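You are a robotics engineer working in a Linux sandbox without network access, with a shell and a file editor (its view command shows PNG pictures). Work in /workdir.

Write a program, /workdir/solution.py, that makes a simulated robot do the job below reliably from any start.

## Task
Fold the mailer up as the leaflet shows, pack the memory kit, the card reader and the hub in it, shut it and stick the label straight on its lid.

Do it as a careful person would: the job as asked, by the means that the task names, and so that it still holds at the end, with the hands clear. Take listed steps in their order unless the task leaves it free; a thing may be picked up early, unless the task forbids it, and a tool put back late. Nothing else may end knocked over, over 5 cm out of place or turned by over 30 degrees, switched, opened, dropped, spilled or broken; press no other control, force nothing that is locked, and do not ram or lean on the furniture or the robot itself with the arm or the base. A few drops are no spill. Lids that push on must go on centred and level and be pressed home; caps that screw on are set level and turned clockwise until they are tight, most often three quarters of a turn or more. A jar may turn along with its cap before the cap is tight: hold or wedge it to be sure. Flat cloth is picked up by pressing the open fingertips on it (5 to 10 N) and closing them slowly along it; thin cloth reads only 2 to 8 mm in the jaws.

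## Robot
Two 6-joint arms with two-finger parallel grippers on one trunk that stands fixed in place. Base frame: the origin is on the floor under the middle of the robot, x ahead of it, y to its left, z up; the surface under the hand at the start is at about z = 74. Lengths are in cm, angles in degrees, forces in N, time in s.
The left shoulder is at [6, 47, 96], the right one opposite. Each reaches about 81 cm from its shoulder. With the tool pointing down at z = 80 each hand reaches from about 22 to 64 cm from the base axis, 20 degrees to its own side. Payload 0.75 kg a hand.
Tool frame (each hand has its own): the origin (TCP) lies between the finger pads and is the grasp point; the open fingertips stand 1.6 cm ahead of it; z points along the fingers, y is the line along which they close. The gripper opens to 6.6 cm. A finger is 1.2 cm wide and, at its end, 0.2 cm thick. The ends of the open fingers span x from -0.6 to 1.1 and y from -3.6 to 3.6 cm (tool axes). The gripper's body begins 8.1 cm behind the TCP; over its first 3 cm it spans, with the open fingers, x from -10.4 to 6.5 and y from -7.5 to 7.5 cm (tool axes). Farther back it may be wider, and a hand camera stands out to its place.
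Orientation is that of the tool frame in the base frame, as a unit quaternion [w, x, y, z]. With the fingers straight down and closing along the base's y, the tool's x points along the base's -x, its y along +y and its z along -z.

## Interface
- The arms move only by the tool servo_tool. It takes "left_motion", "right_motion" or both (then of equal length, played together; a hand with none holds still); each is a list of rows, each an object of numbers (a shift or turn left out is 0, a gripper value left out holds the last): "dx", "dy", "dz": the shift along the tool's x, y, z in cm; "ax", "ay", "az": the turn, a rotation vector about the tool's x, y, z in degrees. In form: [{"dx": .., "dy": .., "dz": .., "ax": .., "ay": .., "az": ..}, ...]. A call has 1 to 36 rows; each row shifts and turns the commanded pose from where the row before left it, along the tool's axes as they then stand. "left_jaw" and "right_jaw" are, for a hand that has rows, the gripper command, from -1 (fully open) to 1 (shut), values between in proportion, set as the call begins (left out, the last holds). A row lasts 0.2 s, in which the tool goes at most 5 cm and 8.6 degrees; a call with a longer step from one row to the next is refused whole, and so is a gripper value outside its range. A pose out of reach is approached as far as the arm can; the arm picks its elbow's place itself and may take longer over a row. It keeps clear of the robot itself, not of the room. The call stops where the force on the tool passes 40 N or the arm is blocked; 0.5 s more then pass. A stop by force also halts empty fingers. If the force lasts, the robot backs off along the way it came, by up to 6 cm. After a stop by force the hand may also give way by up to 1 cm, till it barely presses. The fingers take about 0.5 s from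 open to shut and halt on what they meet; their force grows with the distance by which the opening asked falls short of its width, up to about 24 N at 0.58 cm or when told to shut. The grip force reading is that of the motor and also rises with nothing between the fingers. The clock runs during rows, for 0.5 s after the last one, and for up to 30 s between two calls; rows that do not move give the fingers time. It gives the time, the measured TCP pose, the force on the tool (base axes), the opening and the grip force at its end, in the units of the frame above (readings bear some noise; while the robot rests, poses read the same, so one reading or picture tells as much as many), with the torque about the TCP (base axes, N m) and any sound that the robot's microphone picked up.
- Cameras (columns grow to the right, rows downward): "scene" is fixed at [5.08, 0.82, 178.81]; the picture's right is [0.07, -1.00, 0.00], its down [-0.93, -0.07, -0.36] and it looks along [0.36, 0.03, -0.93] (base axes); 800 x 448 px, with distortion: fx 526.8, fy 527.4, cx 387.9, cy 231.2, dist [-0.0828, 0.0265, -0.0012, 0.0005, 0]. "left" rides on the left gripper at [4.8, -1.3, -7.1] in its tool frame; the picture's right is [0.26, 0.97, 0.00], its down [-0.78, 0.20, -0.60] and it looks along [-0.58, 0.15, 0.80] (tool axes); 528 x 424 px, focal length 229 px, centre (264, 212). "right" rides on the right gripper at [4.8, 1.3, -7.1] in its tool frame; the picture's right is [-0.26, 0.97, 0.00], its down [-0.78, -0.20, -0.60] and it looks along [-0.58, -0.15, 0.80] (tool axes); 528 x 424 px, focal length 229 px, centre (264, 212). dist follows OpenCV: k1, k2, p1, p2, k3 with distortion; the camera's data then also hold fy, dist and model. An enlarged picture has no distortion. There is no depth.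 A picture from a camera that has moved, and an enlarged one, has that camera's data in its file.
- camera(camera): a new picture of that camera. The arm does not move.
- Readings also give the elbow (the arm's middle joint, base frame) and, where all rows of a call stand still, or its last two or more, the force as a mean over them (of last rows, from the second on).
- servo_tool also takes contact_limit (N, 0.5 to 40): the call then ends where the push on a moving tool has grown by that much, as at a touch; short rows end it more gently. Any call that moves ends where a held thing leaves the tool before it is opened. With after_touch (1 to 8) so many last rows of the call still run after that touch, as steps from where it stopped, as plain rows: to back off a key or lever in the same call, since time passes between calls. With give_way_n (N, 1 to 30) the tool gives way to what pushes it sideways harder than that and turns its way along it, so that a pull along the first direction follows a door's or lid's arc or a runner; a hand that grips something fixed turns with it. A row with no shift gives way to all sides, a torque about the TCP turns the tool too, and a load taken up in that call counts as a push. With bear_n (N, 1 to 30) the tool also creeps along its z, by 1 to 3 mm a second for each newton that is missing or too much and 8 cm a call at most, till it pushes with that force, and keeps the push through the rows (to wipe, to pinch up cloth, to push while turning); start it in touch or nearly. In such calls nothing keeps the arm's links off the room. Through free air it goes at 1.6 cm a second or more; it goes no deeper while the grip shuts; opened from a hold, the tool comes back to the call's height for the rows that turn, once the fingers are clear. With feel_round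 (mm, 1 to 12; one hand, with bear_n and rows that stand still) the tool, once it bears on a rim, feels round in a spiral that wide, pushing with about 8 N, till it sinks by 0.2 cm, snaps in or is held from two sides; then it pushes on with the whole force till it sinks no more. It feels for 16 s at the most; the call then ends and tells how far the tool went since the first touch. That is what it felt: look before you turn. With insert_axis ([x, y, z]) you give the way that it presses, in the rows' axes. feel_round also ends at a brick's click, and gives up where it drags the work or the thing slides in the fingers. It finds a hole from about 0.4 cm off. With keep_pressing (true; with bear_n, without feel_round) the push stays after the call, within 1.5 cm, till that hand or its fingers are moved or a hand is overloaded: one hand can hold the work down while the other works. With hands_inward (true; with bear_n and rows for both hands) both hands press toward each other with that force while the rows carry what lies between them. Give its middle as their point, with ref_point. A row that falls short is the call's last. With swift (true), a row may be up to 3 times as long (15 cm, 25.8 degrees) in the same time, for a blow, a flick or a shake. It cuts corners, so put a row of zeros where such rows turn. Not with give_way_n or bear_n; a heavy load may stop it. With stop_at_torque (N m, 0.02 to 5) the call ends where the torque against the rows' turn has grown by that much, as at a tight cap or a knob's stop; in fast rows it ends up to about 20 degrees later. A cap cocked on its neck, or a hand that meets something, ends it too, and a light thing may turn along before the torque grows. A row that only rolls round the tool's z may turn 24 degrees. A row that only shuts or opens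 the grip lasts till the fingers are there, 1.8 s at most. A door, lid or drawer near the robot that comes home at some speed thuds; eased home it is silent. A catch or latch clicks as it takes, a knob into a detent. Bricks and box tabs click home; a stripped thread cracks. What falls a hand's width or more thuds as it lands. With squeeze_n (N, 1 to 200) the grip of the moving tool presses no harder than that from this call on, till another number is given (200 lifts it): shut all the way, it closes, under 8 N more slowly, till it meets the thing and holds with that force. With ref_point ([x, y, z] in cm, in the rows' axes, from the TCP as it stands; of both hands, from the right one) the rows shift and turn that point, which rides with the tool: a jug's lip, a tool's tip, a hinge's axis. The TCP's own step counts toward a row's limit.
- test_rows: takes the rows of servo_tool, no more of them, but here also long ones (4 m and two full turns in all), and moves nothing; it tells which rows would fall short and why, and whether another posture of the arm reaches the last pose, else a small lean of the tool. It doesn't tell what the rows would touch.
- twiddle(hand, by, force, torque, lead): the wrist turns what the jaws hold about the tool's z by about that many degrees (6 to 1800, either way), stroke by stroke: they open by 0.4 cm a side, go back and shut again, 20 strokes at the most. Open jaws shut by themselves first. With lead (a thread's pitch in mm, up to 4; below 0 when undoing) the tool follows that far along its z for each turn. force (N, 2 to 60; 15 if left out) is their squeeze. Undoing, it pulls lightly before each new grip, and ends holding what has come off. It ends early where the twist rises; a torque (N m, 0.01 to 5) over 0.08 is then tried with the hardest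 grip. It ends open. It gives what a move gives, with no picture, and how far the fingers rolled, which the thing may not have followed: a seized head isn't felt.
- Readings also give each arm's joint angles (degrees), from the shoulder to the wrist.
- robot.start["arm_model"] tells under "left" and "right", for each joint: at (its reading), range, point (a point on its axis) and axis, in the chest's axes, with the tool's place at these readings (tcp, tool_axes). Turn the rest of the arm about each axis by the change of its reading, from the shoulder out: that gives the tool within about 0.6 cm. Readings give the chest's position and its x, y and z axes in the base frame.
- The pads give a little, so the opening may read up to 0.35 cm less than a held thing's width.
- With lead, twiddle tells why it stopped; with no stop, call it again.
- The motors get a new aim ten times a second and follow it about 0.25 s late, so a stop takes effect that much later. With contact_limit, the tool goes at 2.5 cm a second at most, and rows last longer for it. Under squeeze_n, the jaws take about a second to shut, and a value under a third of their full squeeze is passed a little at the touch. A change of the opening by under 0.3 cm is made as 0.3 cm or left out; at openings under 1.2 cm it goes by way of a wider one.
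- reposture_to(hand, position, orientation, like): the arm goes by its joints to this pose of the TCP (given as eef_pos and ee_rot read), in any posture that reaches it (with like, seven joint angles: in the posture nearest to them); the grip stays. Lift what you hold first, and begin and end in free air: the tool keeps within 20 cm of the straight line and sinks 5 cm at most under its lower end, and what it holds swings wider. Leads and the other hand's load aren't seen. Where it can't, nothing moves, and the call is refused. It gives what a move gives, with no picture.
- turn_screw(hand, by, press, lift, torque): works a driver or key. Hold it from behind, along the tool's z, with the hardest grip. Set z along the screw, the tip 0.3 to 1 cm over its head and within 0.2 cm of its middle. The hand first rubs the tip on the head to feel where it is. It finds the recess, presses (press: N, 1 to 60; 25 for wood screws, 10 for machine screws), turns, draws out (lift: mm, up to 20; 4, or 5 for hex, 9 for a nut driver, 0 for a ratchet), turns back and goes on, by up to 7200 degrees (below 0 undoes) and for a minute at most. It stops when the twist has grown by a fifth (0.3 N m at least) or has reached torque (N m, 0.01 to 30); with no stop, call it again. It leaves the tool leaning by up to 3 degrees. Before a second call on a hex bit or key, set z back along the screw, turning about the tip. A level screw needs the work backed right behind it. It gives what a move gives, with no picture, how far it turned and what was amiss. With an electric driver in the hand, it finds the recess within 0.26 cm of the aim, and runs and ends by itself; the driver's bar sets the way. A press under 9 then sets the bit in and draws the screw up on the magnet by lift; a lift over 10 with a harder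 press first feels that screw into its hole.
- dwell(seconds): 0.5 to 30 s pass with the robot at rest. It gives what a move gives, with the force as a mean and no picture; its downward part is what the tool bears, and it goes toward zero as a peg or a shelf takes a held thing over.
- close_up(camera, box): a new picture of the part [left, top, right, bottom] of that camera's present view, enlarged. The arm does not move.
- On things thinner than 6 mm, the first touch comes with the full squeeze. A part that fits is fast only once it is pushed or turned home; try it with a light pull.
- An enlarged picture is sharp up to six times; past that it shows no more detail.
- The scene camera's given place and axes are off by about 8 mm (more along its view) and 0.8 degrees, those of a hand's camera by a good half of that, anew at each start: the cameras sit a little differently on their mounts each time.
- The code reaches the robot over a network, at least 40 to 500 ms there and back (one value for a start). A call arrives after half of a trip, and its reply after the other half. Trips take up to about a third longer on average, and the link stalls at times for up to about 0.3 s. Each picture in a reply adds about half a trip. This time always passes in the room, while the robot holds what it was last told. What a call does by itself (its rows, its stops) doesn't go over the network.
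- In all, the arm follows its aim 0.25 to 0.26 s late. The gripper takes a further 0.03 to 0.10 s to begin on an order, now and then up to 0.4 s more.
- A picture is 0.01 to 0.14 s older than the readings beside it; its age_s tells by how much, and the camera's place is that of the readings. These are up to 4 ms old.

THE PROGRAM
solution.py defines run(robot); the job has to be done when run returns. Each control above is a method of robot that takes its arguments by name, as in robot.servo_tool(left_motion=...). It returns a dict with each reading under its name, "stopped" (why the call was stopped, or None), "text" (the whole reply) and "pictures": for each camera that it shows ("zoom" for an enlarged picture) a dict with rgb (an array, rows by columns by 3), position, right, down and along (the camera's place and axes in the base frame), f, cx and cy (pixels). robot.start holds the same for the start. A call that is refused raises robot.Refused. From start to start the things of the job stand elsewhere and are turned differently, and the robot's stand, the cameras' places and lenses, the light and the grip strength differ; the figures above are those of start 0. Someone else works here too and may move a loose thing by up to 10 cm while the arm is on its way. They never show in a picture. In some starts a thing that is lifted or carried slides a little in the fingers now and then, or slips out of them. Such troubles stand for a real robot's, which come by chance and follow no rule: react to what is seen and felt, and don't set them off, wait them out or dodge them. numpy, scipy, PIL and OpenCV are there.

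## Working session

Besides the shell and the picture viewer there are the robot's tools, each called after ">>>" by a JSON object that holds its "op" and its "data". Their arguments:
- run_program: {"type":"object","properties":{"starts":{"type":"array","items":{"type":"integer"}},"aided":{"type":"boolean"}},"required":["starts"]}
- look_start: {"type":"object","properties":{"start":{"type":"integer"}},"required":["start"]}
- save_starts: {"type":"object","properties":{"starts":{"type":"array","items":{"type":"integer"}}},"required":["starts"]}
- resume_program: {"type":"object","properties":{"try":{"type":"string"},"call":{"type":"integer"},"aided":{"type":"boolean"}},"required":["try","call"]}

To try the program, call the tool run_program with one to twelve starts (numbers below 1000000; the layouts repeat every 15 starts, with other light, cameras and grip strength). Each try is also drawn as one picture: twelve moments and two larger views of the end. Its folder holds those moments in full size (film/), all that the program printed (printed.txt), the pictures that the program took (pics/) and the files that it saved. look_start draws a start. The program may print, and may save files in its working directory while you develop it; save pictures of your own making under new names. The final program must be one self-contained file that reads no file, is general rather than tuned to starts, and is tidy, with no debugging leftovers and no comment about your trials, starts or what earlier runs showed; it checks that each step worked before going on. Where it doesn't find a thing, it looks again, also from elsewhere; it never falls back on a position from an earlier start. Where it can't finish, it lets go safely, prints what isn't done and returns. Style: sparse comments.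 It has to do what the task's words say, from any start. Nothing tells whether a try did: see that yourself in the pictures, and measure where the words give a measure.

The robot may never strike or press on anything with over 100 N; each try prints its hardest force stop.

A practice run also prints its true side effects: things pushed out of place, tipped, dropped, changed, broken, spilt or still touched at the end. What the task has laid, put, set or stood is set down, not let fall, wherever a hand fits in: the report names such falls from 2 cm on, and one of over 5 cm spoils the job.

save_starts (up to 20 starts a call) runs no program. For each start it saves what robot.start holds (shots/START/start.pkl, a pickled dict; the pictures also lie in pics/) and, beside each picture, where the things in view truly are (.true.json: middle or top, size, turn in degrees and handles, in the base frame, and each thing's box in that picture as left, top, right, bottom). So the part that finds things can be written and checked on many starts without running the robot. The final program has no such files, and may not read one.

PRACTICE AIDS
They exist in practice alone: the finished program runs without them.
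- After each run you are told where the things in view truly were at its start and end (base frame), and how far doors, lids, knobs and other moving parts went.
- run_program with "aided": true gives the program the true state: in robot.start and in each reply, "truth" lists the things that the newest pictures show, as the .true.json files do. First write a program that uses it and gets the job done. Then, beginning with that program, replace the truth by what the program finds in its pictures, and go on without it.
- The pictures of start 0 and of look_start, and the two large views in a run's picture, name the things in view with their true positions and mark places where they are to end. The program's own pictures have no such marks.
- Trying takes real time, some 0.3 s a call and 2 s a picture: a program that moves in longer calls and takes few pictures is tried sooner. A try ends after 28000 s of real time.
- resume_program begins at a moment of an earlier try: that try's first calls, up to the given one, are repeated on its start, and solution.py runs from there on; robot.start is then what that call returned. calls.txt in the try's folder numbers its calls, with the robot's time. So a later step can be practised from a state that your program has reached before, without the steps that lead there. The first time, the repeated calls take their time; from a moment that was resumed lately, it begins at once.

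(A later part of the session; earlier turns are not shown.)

```bash
cd /workdir/dev; cat base.py kin.py model.py vis.py
```

```text
import numpy as np, cv2, pickle, copy, re
from functools import lru_cache, partial
from types import SimpleNamespace
from scipy.spatial.transform import Rotation as Rot
from scipy.optimize import least_squares
np.set_printoptions(precision=2, suppress=True, linewidth=160)
def qR(q): return Rot.from_quat([q[1],q[2],q[3],q[0]]).as_matrix()
def rv(R): return np.degrees(Rot.from_matrix(R).as_rotvec())
def Rv(v): return Rot.from_rotvec(np.radians(np.asarray(v,float))).as_matrix()
def Rz(a): return Rv([0,0,a])
DOWN=np.diag([-1.,1,-1])
class Chain:
    """Forward and inverse kinematics of one arm, joint angles in degrees."""
    def __init__(s, model, chest):
        keep=[0,1,3,4,5,6]
        s.at=np.array(model['at'])[keep]; s.range=np.array(model['range'])[keep]
        s.point=np.array(model['point'])[keep]+chest
        s.axis=np.array(model['axis'])[keep]; s.axis/=np.linalg.norm(s.axis,axis=1)[:,None]
        s.tcp=np.array(model['tcp'])+chest
        u,_,vt=np.linalg.svd(np.array(model['tool_axes']).T); s.R=u@vt
    def frames(s,q):
        R=np.eye(3); t=np.zeros(3); pts=[]; axs=[]
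        for a,p,d in zip(s.axis,s.point,np.radians(q-s.at)):
            pts.append(R@p+t); axs.append(R@a)
            S=cv2.Rodrigues(a*d)[0]; t=t+R@(p-S@p); R=R@S
        return R@s.tcp+t,R@s.R,np.array(pts),np.array(axs)
    def fk(s,q): return s.frames(q)[:2]
    def spare(s,tcp,along):
        """How far, in cm, tool points with the directions of their fingers are from full reach and from a straight wrist."""
        _,_,P,_=s.frames(np.array([0,s.range[1,1]-2,90,0,0,0])); shoulder,elbow,wrist=P[[1,2,4]]
        upper,fore=np.linalg.norm(elbow-shoulder),np.linalg.norm(wrist-elbow)
        W=tcp-along*np.linalg.norm(s.tcp-s.point[4])-shoulder; rise=W[...,2]-(elbow-shoulder)[2]
        bent=np.hypot(*(elbow-shoulder)[:2])+np.sqrt(np.maximum(fore**2-rise**2,0))
        far=np.where(rise<fore*(elbow-shoulder)[2]/upper,bent,99)
        out,d=np.hypot(W[...,0],W[...,1]),np.linalg.norm(W,axis=-1)
        slope=np.arctan2(W[...,2],out)-np.arccos(np.clip((fore**2+d**2-upper**2)/(2*fore*d),-1,1))
        bend=np.degrees(np.arccos(np.cos(slope)*(W*along)[...,:2].sum(-1)/out+np.sin(slope)*along[...,2]))
        return np.minimum(np.minimum(far,np.sqrt(np.maximum((upper+fore-1.5)**2-W[...,2]**2,0)))-out,(bend-6)/4)
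    def ik(s,pose,q):
        q=np.array(q,float)
        for _ in range(30):
            p,R,pts,axs=s.frames(q)
            e=np.r_[pose[0]-p,rv(pose[1]@R.T)]
            if np.abs(e).max()<1e-3: break
            J=np.vstack([np.cross(axs,p-pts).T*np.pi/180,axs.T])
            d=np.linalg.solve(J.T@J+1e-5*np.eye(6),J.T@e)
            q=np.clip(q+d*min(1,20/np.abs(d).max()),s.range[:,0]+2,s.range[:,1]-2)
        return q
def _half(side):
    m=lambda P:[(side*u,v) for u,v in P]; n='R' if side>0 else 'L'; ax=(0,-side,0)
    ear=[(8.99,5.75),(13.4,5.75),(13.87,6.2),(13.87,10.15),(11.3,11.55),(8.99,11.55)]
    return {'outer'+n:('floor',(side*9.33,0),ax,m([(9.33,-5.52),(15.84,-5.52),(15.84,5.52),(9.33,5.52)])),
            'top'+n:('outer'+n,(side*15.84,0),ax,m([(15.84,-5.2),(16.5,-5.1),(16.5,5.1),(15.84,5.2)])),
            'inner'+n:('top'+n,(side*16.5,0),ax,m([(16.5,-5.1),(22.7,-4.82),(22.7,4.82),(16.5,5.1)])),
            'earF'+n:('front',(side*8.99,0),ax,m([(u,-v) for u,v in ear])),
            'earB'+n:('back',(side*8.99,0),ax,m(ear)),
            'wing'+n:('lid',(side*8.14,0),ax,m([(8.14,12.1),(9.3,12.4),(10.4,12.9),(11.4,13.65),(12.3,14.6),(13.72,16.7),(13.72,19.75),(8.14,21.7)]))}
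def _rect(u,v0,v1): return [(-u,v0),(u,v0),(u,v1),(-u,v1)]
PANELS={'floor':(None,(0,0),(1,0,0),_rect(9.33,-5.41,5.41)),
        'front':('floor',(0,-5.41),(-1,0,0),_rect(8.99,-11.8,-5.41)),
        'back':('floor',(0,5.41),(1,0,0),_rect(8.99,5.41,11.87)),
        'lid':('back',(0,11.87),(1,0,0),_rect(8.17,11.87,22.25)),
        'flap':('lid',(0,22.25),(1,0,0),[(-7.68,22.25),(7.68,22.25),(7.68,26.2),(7.1,27.6),(5.7,28.2),(-5.7,28.2),(-7.1,27.6),(-7.68,26.2)]),
        **_half(1),**_half(-1)}
HINGES=list(PANELS)[1:]
def panel_frames(ang):
    T={None:(np.eye(3),np.zeros(3))}
    for n,(par,h,ax,_) in PANELS.items():
        R,t=T[par]; S=cv2.Rodrigues(np.array(ax,float)*np.radians(ang.get(n,0)))[0]; h=np.array([*h,.15])
        T[n]=R@S,t+R@(h-S@h)
    return T
def on_panel(ang,n,u,v,w=.15):
    R,t=panel_frames(ang)[n]; return R@[u,v,w]+t
def _hull(a,b,step=2.):
    n=lambda d:np.linspace(0,1,int(d/step)+2)
    out=[]
    for t in n(abs(a[4]-b[4])):
        x0,x1,y0,y1,z=np.array(a)*(1-t)+np.array(b)*t
        out+=[(x0+(x1-x0)*i,y0+(y1-y0)*j,z) for i in n(x1-x0) for j in n(y1-y0) if t in(0,1) or i in(0,1) or j in (0,1)]
    return np.array(out)
@lru_cache(None)
def _hand(h,width):
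    o=width/2; cy=-1.4 if h=='left' else 1.4
    finger=_hull((-.6,.6,o,o+.2,1.6),(-2.5,2.5,o+.3,o+2.7,-4.7))
    return np.vstack([finger,finger*[1,-1,1],_hull((-2.2,2.2,-7.5,7.5,-8.1),(-3,3,-7.5,7.5,-11)),
                      _hull((4.2,6.5,cy-1.2,cy+1.2,-6.6),(3,6.5,cy-1.2,cy+1.2,-9.2)),_hull((-9,-6,-2.2,2.2,-9.5),(-10.5,-2,-2.2,2.2,-14))])
def hand_parts(h,width): return _hand(h,round(width))
def ori(az,tu=0,tv=0):
    # fingers down, hand camera toward azimuth az, top leaning to +u by tu and to +v by tv
    return Rv([-tv,0,0])@Rv([0,tu,0])@Rz(az+180)@DOWN
def cs(a): return np.cos(np.radians(a)),np.sin(np.radians(a))
TABLE=74.
def ramp(x,a,b): return np.clip((x-a)/(b-a),0,1)
class View:
    """A white-balanced picture with its camera; fix is a turn and a shift that correct the camera's place."""
    def __init__(s,pic,gain=1,sd=(.8,.8)):
        s.pic=pic; s.pos0=s.pivot=np.array(pic['position'],float); s.fix=np.zeros(6); s.sd=np.repeat(sd,3); s.cache={}
        u,_,vt=np.linalg.svd(np.array([pic['right'],pic['down'],pic['along']],float).T); s.R0=u@vt
        im=(cv2.GaussianBlur(pic['rgb'].astype(np.float32),(0,0),.8)+8)*np.float32(gain)
        s.red=np.log(im[...,0]/im[...,1]); s.blue=np.log(im[...,2]/im[...,1]); s.im=im-8; s.shape=im.shape[:2]; s.hidden=np.zeros(s.shape,np.uint8)
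        s.lit=ramp(s.im.max(2),28,42); s.mat=ramp(s.red,-.03,-.08)*ramp(s.red,-.6,-.45)*ramp(s.blue,.12,.05)*s.lit
        greens=s.im[...,1][(s.red<-.09)&(s.im[...,1]>90)]; s.level=np.percentile(greens,75) if len(greens)>3000 else 160
    def maps(s,colours):
        if colours not in s.cache: s.cache[colours]=[m.astype(np.float32) for m in colours(s)]
        return s.cache[colours]
    def place(s,fix=None):
        fix=s.fix if fix is None else fix; S=cv2.Rodrigues(np.radians(fix[:3]))[0]
        return s.pivot+S@(s.pos0-s.pivot)+fix[3:],S@s.R0
    def local(s,P,fix=None):
        p,R=s.place(fix); return (P-p)@R
    def pixel(s,Q):
        c=s.pic; z=np.maximum(Q[...,2],.5); x,y=Q[...,0]/z,Q[...,1]/z
        if 'dist' in c:
            k1,k2,p1,p2,k3=c['dist']; r=np.minimum(x*x+y*y,1.5); k=1+r*(k1+r*(k2+r*k3))
            x,y=x*k+2*p1*x*y+p2*(r+2*x*x),y*k+p1*(r+2*y*y)+2*p2*x*y
        return np.stack([c['cx']-.5+c['f']*x,c['cy']-.5+c.get('fy',c['f'])*y],-1)
    def project(s,P,fix=None): return s.pixel(s.local(P,fix))
    def sample(s,im,px):
        px=np.asarray(px,np.float32); q=px.reshape(len(px),-1,2)
        return cv2.remap(im,q[...,0],q[...,1],cv2.INTER_LINEAR).reshape(px.shape[:-1]+im.shape[2:])
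    def fill(s,mask,P,value=1):
        Q=s.local(P); near=Q[:,2]<1
        if near.all(): return
        if near.any():
            a,b=Q[near][:,None],Q[~near][None]
            Q=np.vstack([Q[~near],(a+(b-a)*((1-a[...,2])/(b[...,2]-a[...,2]))[...,None]).reshape(-1,3)])
        cv2.fillConvexPoly(mask,cv2.convexHull(np.int32(np.round(s.pixel(Q)*8))),value,shift=3)
def white_balance(pic):
    """The gains that give the mat its usual green in this camera."""
    v=View(pic); Q=v.local(np.array([(x,y,TABLE) for x in range(22,60) for y in range(-45,56)])); px=v.pixel(Q[Q[:,2]>5])
    green,red,blue=(v.sample(im,px) for im in(v.im[...,1],v.red,v.blue)); lit=green>80
    mat=lit&(np.abs(red-np.percentile(red[lit],20))<.04)
    return np.exp([-.145-np.median(red[mat]),0,-.08-np.median(blue[mat])])
def card_colours(v):
    """How much each pixel looks like the thing, how much like its background, and a signal that falls across its edge."""
    card=ramp(v.red,-.02,.03)*ramp(v.red,.55,.45)*ramp(v.blue,-.04,-.09)*ramp(v.blue,-.75,-.6)*v.lit
    return card,v.mat,v.im[...,0]-v.im[...,1]
def hues(v):
    """The colours that tell the three items apart, and those that they share: orange print and glare."""
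    bright=v.im[...,1]/v.level; tint=v.blue+.7*v.red
    red=ramp(v.red,.08,.15)*ramp(tint,0,.07); blue=ramp(v.blue,.08,.15)*ramp(tint,0,.05)*(1-red)
    cyan=ramp(v.red,-.13,-.2)*ramp(v.blue,-.02,.03)*(1-blue)*ramp(bright,.6,.8)
    gold=ramp(v.blue-.5*np.minimum(bright-1,0),-.3,-.38)*ramp(bright,.45,.55)
    return red*v.lit,blue*v.lit,np.maximum(gold*ramp(v.blue+4.5*v.red,.05,-.05),cyan),np.maximum(gold,ramp(bright,1.1,1.2)*ramp(v.blue,-.18,-.12))
def item_colours(v):
    vivid=np.max(v.maps(hues),0); brown=ramp(v.red,.15,.25)*ramp(v.blue,-.1,-.2)
    return vivid,(1-vivid)*np.maximum(ramp(v.im[...,1],45,60),brown),vivid*100
def label_colours(v):
    white=ramp(v.im.min(2)/v.level,.95,1.08)*ramp(np.hypot(v.red,v.blue),.13,.08)
    return white,(1-white)*ramp(v.im[...,1],45,60),v.im.min(2)
def tray_colours(v): return 1-v.mat,v.mat,v.im[...,0]-v.im[...,1]
class Shape:
    """Flat parts of one thickness, to be matched with their outline in pictures."""
    def __init__(s,parts,thick,colours):
        s.parts=[np.array(p,float) for p in parts]; s.thick=thick; s.colours=colours; edges=[]
        for i,A in enumerate(s.parts):
            for a,b in zip(A,np.roll(A,-1,0)):
                L=np.linalg.norm(b-a); k=max(1,int(L/.45)); t=(b-a)/L; o=np.array([t[1],-t[0]]); o*=np.sign(o@(a-A.mean(0)))
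                edges+=[(i,*(a+(b-a)*(j+.5)/k),*t,*o) for j in range(k)]
        s.edges=np.array(edges)
    def frames(s,st): return (Rz(st['yaw'])@Rv([st.get('roll',0),st.get('pitch',0),0]))[None],np.array([[st['x'],st['y'],st['z']]])
    def mask(s,view,st):
        mask=np.zeros(view.shape,np.uint8)
        for A,R,t in zip(s.parts,*s.frames(st)): view.fill(mask,np.array([(u,v,w) for u,v in A for w in(0,s.thick)])@R.T+t)
        return mask
    def outline(s,view,st):
        R,t=s.frames(st); E=s.edges; i=E[:,0].astype(int); z=np.zeros((len(i),1))
        def world(p): return np.einsum('nij,nj->ni',R[i],p)+t[i]
        p=np.hstack([E[:,1:3],z+s.thick/2]); Q=view.local(world(p)); px=view.pixel(Q)
        d=view.project(world(p+.1*np.hstack([E[:,3:5],z])))-px
        n=np.c_[d[:,1],-d[:,0]]/(np.linalg.norm(d,axis=1)[:,None]+1e-9)
        n*=np.sign(((view.project(world(p+.1*np.hstack([E[:,5:7],z])))-px)*n).sum(1)+1e-9)[:,None]
        p[:,2]+=s.thick/2*np.sign(((view.project(world(p+[0,0,.1]))-px)*n).sum(1)); px=view.project(world(p))
        mask=s.mask(view,st).astype(np.float32); h,w=mask.shape
        ok=(Q[:,2]>2)&(px>3).all(1)&(px<[w-4,h-4]).all(1)&(view.sample(mask,px[:,None]+n[:,None]*np.array([2,3.5])[:,None]).max(1)<.3)
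        return i[ok],p[ok],px[ok],n[ok],Q[ok,2]/view.pic['f']
    def find_edges(s,view,px,n,reach):
        k=np.arange(-reach-4,reach+5.); line=px[:,None]+n[:,None]*k[:,None]; j=np.arange(4,len(k)-4); r=np.arange(len(px))
        inside,outside,signal=(view.sample(im,line) for im in view.maps(s.colours))
        score=np.minimum((inside[:,j-2]+inside[:,j-3])/2,(outside[:,j+2]+outside[:,j+3])/2)
        best=((score>.6)*((signal[:,j-1]-signal[:,j+1])+30)/(1+(k[j]/reach)**2*2)).argmax(1)
        w=best[:,None]+4+np.arange(-2,3); g=np.maximum(signal[r[:,None],w-1]-signal[r[:,None],w+1],0)**2+1e-6
        return (g*k[w]).sum(1)/g.sum(1),score[r,best]>.6
    def fit(s,views,st,sd,reaches=(16,10,6,4,3)):
        """Fits the entries of st named in sd, and the views' fixes, to the outline."""
        keys=list(sd); st={**dict.fromkeys(keys,0.),**st}; m=len(keys)
        x0=np.r_[[st[k] for k in keys],np.concatenate([v.fix for v in views])]; x=x0.copy()
        prior=np.r_[[sd[k] for k in keys],np.concatenate([v.sd for v in views])]
        def state(x): return {**st,**dict(zip(keys,map(float,x)))}
        def residual(x):
            R,t=s.frames(state(x))
            return np.concatenate([((v.project(np.einsum('nij,nj->ni',R[i],p)+t[i],x[m+6*k:m+6*k+6])-px)*n).sum(1)/noise for k,(v,(i,p,px,n,noise)) in enumerate(zip(views,found))])
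        for reach in reaches:
            found=[]; total=0
            for v in views:
                i,p,px,n,size=s.outline(v,state(x)); total+=len(i)
                d,ok=s.find_edges(v,px,n,reach) if len(i) else (np.zeros(0),np.zeros(0,bool))
                found.append((i[ok],p[ok],(px+n*d[:,None])[ok],n[ok],np.hypot(.5,.04/size[ok])))
            r=residual(x); J=np.array([(residual(x+e)-r)/.01 for e in np.eye(len(x))*.01]).T; dx=np.zeros(len(x))
            for _ in range(6):
                w=1/(1+((r+J@dx)/(reach/2.5))**2)/(reach/3)**2/4
                H=J.T@(J*w[:,None])+np.diag(prior**-2.); dx=-np.linalg.solve(H,J.T@(w*r)+(x-x0)/prior**2)
            x+=dx
            for k,v in enumerate(views): v.fix=x[m+6*k:m+6*k+6].copy()
        r=residual(x); hits=int((np.abs(r)<2).sum())
        return state(x),dict(hits=hits,share=hits/max(total,1),rms=np.sqrt(np.mean(np.minimum(r*r,9))) if len(r) else 9,sd=dict(zip(keys,np.sqrt(np.diag(np.linalg.inv(H))))),found=found)
    def search(s,views,st,span,turn,step=1.):
        """The best place on a grid about st: the thing's colour inside the outline, the background's outside."""
        c=np.array([st['x'],st['y'],TABLE]); R,t=s.frames(st); probes=[]
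        for v in views:
            i,p,px,n,_=s.outline(v,st); k=slice(None,None,max(1,len(i)//90)); inside,outside,_=v.maps(s.colours)
            if not len(i): continue
            P=(np.einsum('nij,nj->ni',R[i],p)+t[i])[k]; d=n[k]@v.place()[1][:,:2].T*.7*step
            probes.append((v,inside-outside,np.vstack([P-d,P+d])-c,np.repeat([1.,-1],len(P))))
        if not probes: return st
        g=np.arange(-span,span+.01,step); shifts=np.array([(x,y,0) for x in g for y in g]); best=(-1e9,0,0)
        for a in np.arange(-turn,turn+.01,3*step):
            score=sum(v.sample(im,v.project((P@Rz(a).T+c)[None]+shifts[:,None]))@sign for v,im,P,sign in probes)
            best=max(best,(score.max(),a,score.argmax()))
        return {**st,'x':st['x']+shifts[best[2],0],'y':st['y']+shifts[best[2],1],'yaw':st['yaw']+best[1]}
class Slab(Shape):
    def __init__(s,size,colours,hue=None):
        s.half=np.array(size[:2])/2; s.hue=hue; super().__init__([s.half*[(-1,-1),(1,-1),(1,1),(-1,1)]],size[2],colours)
    def evidence(s,v):
        """For each pixel: how like this very slab it is, how like the mat, and whether it can be judged at all."""
        inside,outside,_=v.maps(s.colours)
        own=inside if s.hue is None else .3*inside+1.7*v.maps(hues)[s.hue]-sum(v.maps(hues)[:3])
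        return np.dstack([own,v.mat,inside+outside]).astype(np.float32)
    def locate(s,views,z,xs,ys,on_mat=False,cell=.4):
        """Where in the given ranges of x and y the slab lies flat with its foot at z, and how well it shows."""
        x,y=np.meshgrid(np.arange(xs[0]-16,xs[1]+16,cell),np.arange(ys[0]-16,ys[1]+16,cell),indexing='ij'); total=0; best=(-9,0,0)
        for v in views:
            Q=v.local(np.stack([x,y,x*0+z+s.thick*.8],-1)); total=total+v.sample(s.evidence(v),np.where(Q[...,2:]>2,v.pixel(Q),-9))
        own,mat=(total[...,k]/np.maximum(total[...,2],1) for k in(0,1))
        mat=cv2.morphologyEx(np.uint8(mat>.7),cv2.MORPH_OPEN,np.ones((9,9)))
        if mat.any(): cv2.fillConvexPoly(mat,cv2.convexHull(cv2.findNonZero(mat)),1)
        grid=np.stack(np.meshgrid(*[np.arange(-10,10.01,cell)]*2,indexing='ij'),-1); allowed=(x>xs[0])&(x<xs[1])&(y>ys[0])&(y<ys[1])&(mat>=on_mat)
        for yaw in range(-180,0,4):
            d=(np.abs(grid@Rz(yaw)[:2,:2])-s.half).max(2); kernels=[np.float32(k/k.sum()) for k in((d<0)&(d>-1.2),(d>.2)&(d<1.6))]
            score=np.where(allowed,cv2.filter2D(own,-1,kernels[0])-cv2.filter2D(np.maximum(own,0),-1,kernels[1]),-9)
            best=max(best,(score.max(),yaw,score.argmax()))
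        return dict(x=x.flat[best[2]],y=y.flat[best[2]],z=z,yaw=best[1]),best[0]
class Mailer(Shape):
    def __init__(s):
        super().__init__([p[3] for p in PANELS.values()],.3,card_colours); u,v=np.abs(s.edges[:,1]),s.edges[:,2]
        s.corners=[np.array([(u,v,w) for u,v in A for w in(0,.3)]) for A in s.parts]
        s.edges=s.edges[~((u>22.6)&(np.abs(np.abs(v)-2.8)<1.2)|(v<-11.7)&(u<1.3))]
    def frames(s,st):
        G=Rz(st['yaw']); c=np.array([st['x'],st['y'],TABLE]); T=panel_frames(st)
        return np.array([G@T[n][0] for n in PANELS]),np.array([G@T[n][1]+c for n in PANELS])
class Sketch:
    """A coarse copy of a view, to score how well a folded mailer explains its colours and shades."""
    def __init__(s,view,k=4):
        def small(im): return cv2.resize(im.astype(np.float32),None,fx=1/k,fy=1/k,interpolation=cv2.INTER_AREA)
        card,mat,_=view.maps(card_colours); green=np.maximum(view.im[...,1],20); s.view=view; s.k=k
        s.card=small(card); s.ground=small(np.maximum(mat,(1-card)*(1-view.hidden)*ramp(green/view.level,.6,.8))); s.shade=small(card*np.log(green/view.level))/(s.card+1e-3)
        y,x=(np.indices(s.card.shape,np.float32)+.5)*k; s.x=(x-view.pic['cx'])/view.pic['f']; s.y=(y-view.pic['cy'])/view.pic['f']
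        s.layers={}; s.eye=view.place()
    def layer(s,i,R,t):
        key=i,R.tobytes(),t.tobytes()
        if key not in s.layers:
            R,t=s.eye[1].T@R,(t-s.eye[0])@s.eye[1]; Q=MAILER.corners[i]@R.T+t; px=(s.view.pixel(Q)+.5)/s.k-.5
            mask=np.zeros(s.card.shape,np.uint8); cv2.fillConvexPoly(mask,cv2.convexHull(np.int32(px*16)),1,shift=4)
            at=np.flatnonzero(mask); n=R[:,2]/(R[:,2]@t+.15+1e-6)
            s.layers[key]=at,np.clip(n[0]*s.x.flat[at]+n[1]*s.y.flat[at]+n[2],1/Q[:,2].max(),1/max(Q[:,2].min(),1))
        return s.layers[key]
    def misfit(s,frames):
        """The pixels on the wrong side of the outline, the spread of shades within each panel, and steep panels that look too bright."""
        near=np.zeros(s.card.size,np.float32); part=np.zeros(s.card.size,np.intp)
        for i,(R,t) in enumerate(zip(*frames)):
            at,z=s.layer(i,R,t); front=z>near[at]; at=at[front]; near[at]=z[front]; part[at]=i+1
        at=np.flatnonzero(part); part=part[at]; card,shade=s.card.flat[at],s.shade.flat[at]
        mean=np.bincount(part,card*shade)/(np.bincount(part,card)+1e-3)
        R,t=frames; up=R[:,2,2]*np.sign(((s.eye[0]-t)*R[:,:,2]).sum(1)); glare=shade-np.interp(up,[.1,.4,.7],[-.32,-.15,.4])[part-1]
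        return s.card.sum()-card.sum()+s.ground.flat[at].sum()+card@np.minimum(np.abs(shade-mean[part])*1.5+np.maximum(glare,0)*4,.9)
MAILER=Mailer(); LABEL=Slab((6,8,0),label_colours); TRAY=Slab((17,24,.8),tray_colours)
ITEMS={'memory kit':Slab((14,4.6,1.6),item_colours,0),'card reader':Slab((11,5,1.6),item_colours,1),'hub':Slab((12,4,1.6),item_colours,2)}
FINGER=np.array([[1.59,1.56,-2],[.81,.04,1.68],[-.17,0,1.6],[-1.42,.33,-2]])
def finger_outline(width):
    out=[]
    for side in(1,-1):
        for a,b,n,t0,t1 in zip(FINGER,FINGER[1:],(16,5,16),(0,.15,0),(1,.9,1)):
            out+=[[*((a+(b-a)*t+[0,width/2,0])*[1,side,1]),*((b-a)*[1,side,1]),side] for t in t0+(t1-t0)*(np.arange(n)+.5)/n]
    return np.array(out)
MOUNT_SD=np.repeat([.4,.5],3)
def fit_mount(view,grey,eye,width):
    """How the hand camera sits on the gripper, from the open fingers' dark outline; returns the fix and its residual function."""
    S=finger_outline(width); x=np.zeros(6); r=np.arange(len(S))
    proj=lambda x,P:view.pixel((P-eye[0]-x[3:])@Rv(x[:3])@eye[1])
    for reach in(44,36,30,20,12,8,5,3):
        px=proj(x,S[:,:3]); t=proj(x,S[:,:3]+.01*S[:,3:6])-px; n=np.c_[-t[:,1],t[:,0]]*S[:,6:]; n/=np.linalg.norm(n,axis=1)[:,None]
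        k=np.arange(-reach-4,reach+5.); g=view.sample(grey,px[:,None]+n[:,None]*k[:,None]); j=np.arange(4,len(k)-4)
        step=(g[:,j+2]-g[:,j-2])*(g[:,j-3]<75)*(g[:,j+3]>85); best=(step/(1+(k[j]/reach)**2)).argmax(1)
        w=best[:,None]+4+np.arange(-2,3); e=np.maximum(g[r[:,None],w+1]-g[r[:,None],w-1],0)**2+1e-6
        ok=step[r,best]>35; px=px+n*((e*k[w]).sum(1)/e.sum(1))[:,None]
        res=lambda x,ok=ok,px=px,n=n:((proj(x,S[ok,:3])-px[ok])*n[ok]).sum(1)/.7
        x=least_squares(lambda x:np.r_[res(x),x/MOUNT_SD],x,loss='soft_l1',f_scale=reach/3,max_nfev=8).x
    return x,res
```

```bash
cd /workdir/dev; cat match.py mot.py place.py steps.py
```

```text
RANGES=dict(front=(0,96),back=(0,96),lid=(-60,96),flap=(0,104),outer=(0,92),top=(-10,96),inner=(0,110),ear=(-72,112),wing=(0,120))
def usual_folds():
    """Groups of hinges and the angles at which they are apt to rest together."""
    out=[dict(back=b,lid=l) for b,l in((0,0),(0,20),(4,45),(30,45),(60,0),(70,-36),(86,-38),(90,50),(90,90))]
    out+=[dict(front=f,earFL=e,earFR=e) for f,e in((0,0),(45,0),(70,0),(86,-8),(92,-35))]
    return out+[{'outer'+n:a,'top'+n:b,'inner'+n:c} for n in'LR' for a,b,c in((0,0,0),(0,0,14),(0,0,35),(33,0,18),(50,5,30),(52,30,45),(52,55,60),(70,70,80),(90,85,95))]
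def match_folds(views,before,expected):
    """The mailer's place and the angles of its hinges; those that the pictures leave open stay as expected."""
    hoped={**before,**expected}; start=[v.fix.copy() for v in views]
    loose={k:(1 if k in expected else .5 if before[k] else .05)/(4 if k[:3]=='top' else 1) for k in HINGES}
    def refine(st,slack,reaches):
        for v,fix in zip(views,start): v.fix=fix.copy()
        st=MAILER.fit(views,st,dict(x=1,y=1,yaw=3,**{k:slack*loose[k] for k in HINGES}),reaches)[0]
        return {k:0. if k in HINGES and abs(a)<1 else a for k,a in st.items()}
    def surprise(k,a):
        if k in expected: return min(abs(a-hoped[k])*1.5,abs(a-before[k])*1.5+10,40)
        return min(abs(a-before[k])*(2 if before[k] else 10),150)
    def cost(st):
        frames=MAILER.frames(st); return sum(k.misfit(frames) for k in sketches)+sum(surprise(k,st[k]) for k in HINGES)
    sketches=[Sketch(v) for v in views]
    st=min([hoped]+[refine(MAILER.search(views,g,span,turn),2,(16,10,6,4)) for g,span,turn in((hoped,2,12),(hoped,12,39))],key=cost)
    for _ in range(2):
        st=refine(st,3,(10,6,4)); sketches=[Sketch(v) for v in views]
        for change in usual_folds(): st=min(st,{**st,**change},key=cost)
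        for k in HINGES:
            low,high=RANGES[k.rstrip('FBLR')]; children=[n for n in HINGES if PANELS[n][0]==k and n[:3] in('lid','top','inn','fla')]
            st=min([st]+[{**st,k:a} for a in(before[k],hoped[k],*np.linspace(low,high,17))],key=cost)
            st=min([{**st,k:st[k]+d,**{n:st[n]-d*follow for n in children}} for d in(0,-6,-3,3,6) for follow in(0,1) if low-1<st[k]+d<high+1 or not d],key=cost)
    return refine(st,4,(6,4,3))
FRICTION=np.array([.3,.58,.53,.28,.18,.36])
STIFF=np.radians([71,250,240,60,75,16])
HANDS=('left','right')
SIDE={'left':-1,'right':1}
class Stuck(Exception): pass
class Arm:
    def __init__(s,name,start):
        s.name=name; s.model=Chain(start['arm_model'][name],np.array(start['chest position'])); s.chain=s.model
        s.read(start); s.aim=s.q.copy(); s.slip=np.array([0,-1.,0,0,0,0]); s.force=np.zeros(3); s.tip=np.array([.32,0,1.6])
        s.cmd=s.model.fk(s.command(s.aim))
        v=View(start['pictures'][name]); p,R=s.model.fk(s.q); s.eye=R.T@(v.pos0-p),R.T@v.R0; s.fix=np.zeros(15)
    def corrected(s,fix):
        c=copy.copy(s.model); c.at=c.at-fix[:6]; c.point=c.point+fix[12:]; c.tcp=c.tcp+fix[12:]; return c
    def camera(s,q,fix=None):
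        fix=s.fix if fix is None else fix; p,R=s.corrected(fix).fk(q)
        return p+R@(s.eye[0]+fix[9:12]),R@Rv(fix[6:9])@s.eye[1],p
    def read(s,r):
        q=np.array(r[s.name+'_joint angles'])[[0,1,3,4,5,6]]
        s.raw=np.array(r[s.name+'_eef_pos']),qR(r[s.name+'_ee_rot'])
        s.q=.5*(q+s.model.ik(s.raw,q)); s.width=r[s.name+'_grip_width']
    def command(s,q):
        p,R,pts,axs=s.model.frames(q)
        def torque(x,f,n=6): return np.einsum('ij,ij->i',np.cross(x-pts,f),axs)/100*(np.arange(6)<n)
        sag=torque(pts[2],[0,0,-4.],2)+torque(pts[4],[0,0,-5.],4)+torque(p-12*R[:,2],[0,0,-1.])
        return q+FRICTION*s.slip+(torque(p+R@s.tip,s.force)-sag)/STIFF
    def step(s,pose,force):
        q=s.chain.ik(pose,s.aim); s.slip=np.clip(s.slip+(q-s.aim)/.12,-1,1); s.aim=q; s.force=force
        return s.model.fk(s.command(q))
    def row(s,to):
        p,R=s.cmd; s.cmd=to
        return dict(zip(('dx','dy','dz','ax','ay','az'),map(float,(*(R.T@(to[0]-p)),*rv(R.T@to[1])))))
    def pose(s): return s.chain.fk(s.aim)
    def now(s): return s.chain.fk(s.q)
def line(a,b,n):
    d=rv(a[1].T@b[1]); return [(a[0]+(b[0]-a[0])*t,a[1]@Rv(d*t)) for t in np.arange(1,n+1)/n]
def steps(a,b,step): return np.linspace(a,b,int(np.ceil(abs(b-a)/step))+1)[1:]
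class Bot:
    """Moves the fingertips through points given in the mailer's frame."""
    clicks=0; carrying=False
    def __init__(s,robot):
        s.robot=robot; s.r=robot.start; s.arm={h:Arm(h,s.r) for h in HANDS}; s.st=dict(x=36.,y=4.,yaw=-90.,**dict.fromkeys(HINGES,0.)); s.scene_fix=np.zeros(6)
        s.scene=s.r['pictures']['scene']; s.gain={k:white_balance(pic) for k,pic in s.r['pictures'].items()}; s.held={}; s.tabs=dict(left=0,right=0); s.frame()
    def frame(s,st=None):
        st=st or s.st; s.c=np.array([st['x'],st['y'],TABLE]); s.G=Rz(st['yaw'])
    def play(s,paths,forces,jaw=None,free=False,**kw):
        todo={h:[s.arm[h].step((s.c+s.G@(p-R@s.arm[h].tip),s.G@R),f) for (p,R),f in zip(v,forces[h])] for h,v in paths.items()}; tries=0
        while any(todo.values()):
            last={h:s.arm[h].cmd for h in todo}; cmds={h:[] for h in todo}
            for to in zip(*todo.values()):
                n=max(max(np.linalg.norm(b[0]-a[0])/4.8,np.linalg.norm(rv(a[1].T@b[1]))/8.4,1) for a,b in zip(last.values(),to))
                for h,b in zip(todo,to): cmds[h]+=line(last[h],b,int(np.ceil(n))); last[h]=b
            before={h:a.cmd for h,a in s.arm.items()}
            s.r=s.robot.servo_tool(**{h+'_motion':[s.arm[h].row(c) for c in v[:36]] for h,v in cmds.items()},**{h+'_jaw':float(np.clip(1-w/3.3,-1,1)) for h,w in(jaw or {}).items()},**kw)
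            stop=s.r['stopped']; s.clicks+=s.r['text'].count('click'); todo={h:v[36:] for h,v in cmds.items()}
            for a in s.arm.values(): a.read(s.r)
            if not stop: continue
            for a in s.arm.values(): a.cmd=a.raw
            tries+=1
            if s.carrying or 'left the tool' not in s.r['text'] or tries>3:
                for a in s.arm.values(): a.aim=a.q.copy(); a.force=np.zeros(3)
                return stop
            k=int(re.search(r'stopped in row (\d+)',s.r['text'] +'stopped in row 1').group(1))-1; n=len(next(iter(cmds.values())))
            todo={h:[cmds[h][i] if h in cmds else before[h] for i in[k,*range(k,n)]] for h in HANDS}
        if free:
            for h in paths:
                a=s.arm[h]; a.cmd=a.model.fk(a.command(a.aim)+.6*(a.q-a.aim)*(np.abs(a.slip)>.99))
    def at(s,h,real=False):
        a=s.arm[h]; p,R=a.now() if real else a.pose(); return s.G.T@(p+R@a.tip-s.c),s.G.T@R
    def lag(s,h): return s.at(h,True)[0]-s.at(h)[0]
    def tip(s,**t):
        for h,y in t.items(): s.arm[h].tip=np.array([.32,y,1.6])
    def mv(s,step=3.,jaw=None,force={},free=False,turn=6.,kw={},rows=2,**to):
        to={h:v if isinstance(v,list) else [v] for h,v in to.items()}
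        segs=max(map(len,to.values())); cur={h:s.at(h) for h in to}; paths={h:[] for h in to}
        for i in range(segs):
            nxt={h:v[min(i,len(v)-1)] for h,v in to.items()}
            nxt={h:(cur[h][0] if p is None else np.array(p,float),cur[h][1] if R is None else R) for h,(p,R) in nxt.items()}
            n=max(max(np.linalg.norm(nxt[h][0]-cur[h][0])/step,np.linalg.norm(rv(cur[h][1].T@nxt[h][1]))/turn,1 if segs>1 else rows) for h in to)
            for h in to: paths[h]+=line(cur[h],nxt[h],int(np.ceil(n)))
            cur=nxt
        forces={}
        for h,v in paths.items():
            f0=s.arm[h].force; f1=s.G@np.array(force[h],float) if h in force else f0
            forces[h]=[f0+(f1-f0)*min(1,(k+1)/min(len(v),4)) for k in range(len(v))]
        return s.play(paths,forces,jaw,free,**kw)
    def path(s,A,jaw=None,**fn):
        P={h:[f(a) for a in A] for h,f in fn.items()}
        return s.play({h:[(np.array(p[0],float),p[1]) for p in v] for h,v in P.items()},{h:[s.G@np.array(p[2],float) for p in v] for h,v in P.items()},jaw)
    def press(s,**f): return s.mv(rows=4,force=f,**{h:(None,None) for h in f})
    def grip(s,**j): return s.mv(rows=3,jaw=j,**{h:(None,None) for h in j})
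    def land(s,**to):
        for z in (4,1.2): s.mv(free=True,step=2 if z==4 else 1,**{h:(np.add(p,[0,0,z]),R) for h,(p,R) in to.items()})
        return s.mv(step=.4,**to)
    def feel(s,h,p,R):
        p=np.array([p[0],p[1],0.]); a=s.arm[h]; s.land(**{h:(p+[0,0,.3],R)})
        for z in(-.2,-.5,-.8):
            s.mv(step=.15,force={h:(0,0,-4)},**{h:(p+[0,0,z],R)})
            if s.lag(h)[2]>.15: break
        dz=s.at(h,True)[0][2]; a.fix[14]-=dz; a.chain=a.corrected(a.fix)
        s.mv(force={h:(0,0,-1)},**{h:(p,R)})
    def hand_view(s,h,sd=(.3,.15)):
        a=s.arm[h]; r=s.robot.camera(camera=h); v=View(r['pictures'][h],s.gain[h],sd); v.q=a.q.copy()
        v.pos0,v.R0,v.pivot=a.camera(v.q); return v
    def scene_view(s,P=None,size=None,sd=(.1,.1)):
        if P is None: pic=s.robot.camera(camera='scene')['pictures']['scene']
        else:
            v=View(s.scene); v.fix=s.scene_fix; x,y=v.project(np.array(P,float)); H,W=v.shape
            h=min(v.pic['f']*size/v.local(P)[2]/2,H/2); w=h*W/H; x=np.clip(x,w,W-w); y=np.clip(y,h,H-h)
            pic=s.robot.close_up(camera='scene',box=[int(x-w),int(y-h),int(x+w),int(y+h)])['pictures']['zoom']
        v=View(pic,s.gain['scene'],sd); v.fix=s.scene_fix.copy(); return v
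PLATFORM=(dict(x=-1,y=0,yaw=0),(20,200),9.3)
PLACES=np.array([(x,y) for x in np.arange(31,42.1) for y in np.arange(-16,20.1)]); TURNS=np.arange(-102,-77,4.)
MOVE_COST=.5
def box_distance(P,box):
    pose,half,top=box; d=np.abs((P[...,:2]-[pose['x'],pose['y']])@Rz(pose['yaw'])[:2,:2])-half
    a,b,c=d[...,0],d[...,1],P[...,2]-top
    return (np.sqrt(np.maximum(a,0)**2+np.maximum(b,0)**2+np.maximum(c,0)**2)+np.minimum(np.maximum(np.maximum(a,b),c),0)).min(-1)
def placed(P,xy,yaw): return P@Rz(yaw).T+np.c_[xy,np.zeros(len(xy))][:,None]
def card_points(st):
    T=panel_frames(st); frames=[T[n] for n in PANELS]
    return np.array([frames[int(i)][0]@[u,v,.15]+frames[int(i)][1] for i,u,v in MAILER.edges[::2,:3]])
def penalty(margin,yaw): return np.maximum(2.5-margin,0)**2/2+(np.maximum(np.abs(yaw+90)-4,0)/12)**4+np.abs(yaw+90)/200
class Rehearsal(Folder):
    """Goes through a step without the robot, to learn how much room and reach it takes."""
    clicks=property(lambda s:2,lambda s,n:None)
    def __init__(s,st,step,hands):
        s.st=dict(st); s.hands=hands; s.G=np.eye(3); s.held={}; s.tabs=dict(left=0,right=0); s.now={h:viewpoint(h) for h in HANDS}; s.poses={h:[(*s.now[h],OPEN)] for h in HANDS}
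        s.arm={h:SimpleNamespace(tip=np.array([.32,0,1.6]),force=np.zeros(3),width=OPEN) for h in HANDS}; s.card=card_points(st)
        for _ in range(3):
            step.rehearsed(s,*hands)
            if step.move!=step.rehearsed or step.done(s): break
        P=np.vstack([hand_parts(h,w)@R.T+p for h in HANDS for p,R,w in s.poses[h][::2]]); P=P[(P[:,2]<12.5)&(np.hypot(P[:,0]/1.4,P[:,1])>8)]
        s.swept=P[np.unique(np.round(P/.8),axis=0,return_index=True)[1]]
    def at(s,h,real=False): return s.now[h][0]+s.now[h][1]@s.arm[h].tip,s.now[h][1]
    def play(s,paths,forces,jaw=None,free=False,**kw):
        for h,v in paths.items():
            a=s.arm[h]; a.width=(jaw or {}).get(h,a.width); s.poses[h]+=[(p-R@a.tip,R,a.width) for p,R in v]; s.now[h]=s.poses[h][-1][:2]
    def feel(s,h,p,R): s.land(**{h:(np.r_[p[:2],0],R)})
    def pinch(s,h): return True
    def bear_down(s,h,arc,angle,goal):
        s.path([goal],**{h:arc}); return goal
    def observe(s,*kinds,**expected):
        s.take_views(kinds); s.st.update(expected)
    def hand_view(s,h): return None
    def pack(s,h,o):
        s.item_path(h,o); s.land(**{h:((0,0,.7),outward(h))})
    def margin(s,job,xy,yaw):
        """The least clearance or spare reach, in cm, with the mailer at each of the places xy."""
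        out=[job.card_margin(s.card,xy,yaw)+.8]
        if len(s.swept):
            P=placed(s.swept,xy,yaw); out+=[box_distance(P,PLATFORM)+.7]+[box_distance(P,b) for b in job.obstacles()]
        for h,poses in s.poses.items():
            tcp=placed(np.array([q[0] for q in poses[::2]]),xy,yaw)+[0,0,TABLE]; along=np.array([q[1][:,2] for q in poses[::2]])@Rz(yaw).T
            out.append(job.arm[h].model.spare(tcp,along).min(-1)+.5)
        return np.min(out,0)
class Step:
    """A move, the hands that may make it, and tests of whether it has worked and whether that still holds later on."""
    def __init__(s,name,move,hands,done,kept=None,tries=5,rehearsed=None):
        s.name=name; s.move=move; s.hands=hands; s.done=done; s.kept=kept or done; s.tries=tries; s.rehearsed=rehearsed or move
def beyond(**limits): return lambda job:any(job.st[k]>v for k,v in limits.items())
def ear_step(h,wall):
    ear='ear'+letter(wall)+letter(h)
    return Step(f'folding the {h} {wall} ear in',partial(Folder.fold_ear,wall=wall),[BY[h]],beyond(**{ear:70}),beyond(**{ear:50,'outer'+letter(h):22}),6)
def side_step(h):
    up=beyond(**{'outer'+letter(h):78})
    return Step(f'locking the {h} side wall',Folder.side_wall,[BY[h]],lambda job:up(job) and job.tabs[h]>1,up,9)
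def wing_step(h):
    wing='wing'+letter(h)
    return Step(f'folding the {h} wing',Folder.fold_wing,[BY[h]],beyond(**{wing:78}),beyond(**{wing:60,'lid':30}))
def pack_step(name):
    return Step(f'packing the {name}',partial(Job.pack,name=name),[BY['left']],lambda job:name in job.packed,tries=6,rehearsed=Rehearsal.pack)
STEPS=[Step('raising the front wall',Folder.front_wall,[BY['left']],beyond(front=76),beyond(front=35),8),
       Step('raising the back wall',Folder.back_wall,list(BY.values()),beyond(back=70),beyond(back=35),8),
       *[ear_step(h,wall) for h in HANDS for wall in('front','back')],
       Step('squaring the walls',Folder.square_walls,[BY['right']],lambda job:True,lambda job:job.st['outerL']>78 or min(job.st['front'],job.st['back'])>80,12),
       side_step('left'),side_step('right'),wing_step('right'),wing_step('left'),
       Step('folding the flap',Folder.fold_flap,[BY['left']],beyond(flap=50),beyond(flap=30,lid=30)),
       *map(pack_step,ITEMS),
       Step('shutting the lid',Folder.shut,[BY['left']],beyond(lid=84),beyond(lid=78)),
       Step('sticking the label on',Job.stick_label,[BY['right']],lambda job:job.labelled,tries=3,rehearsed=Folder.lay_label)]
```

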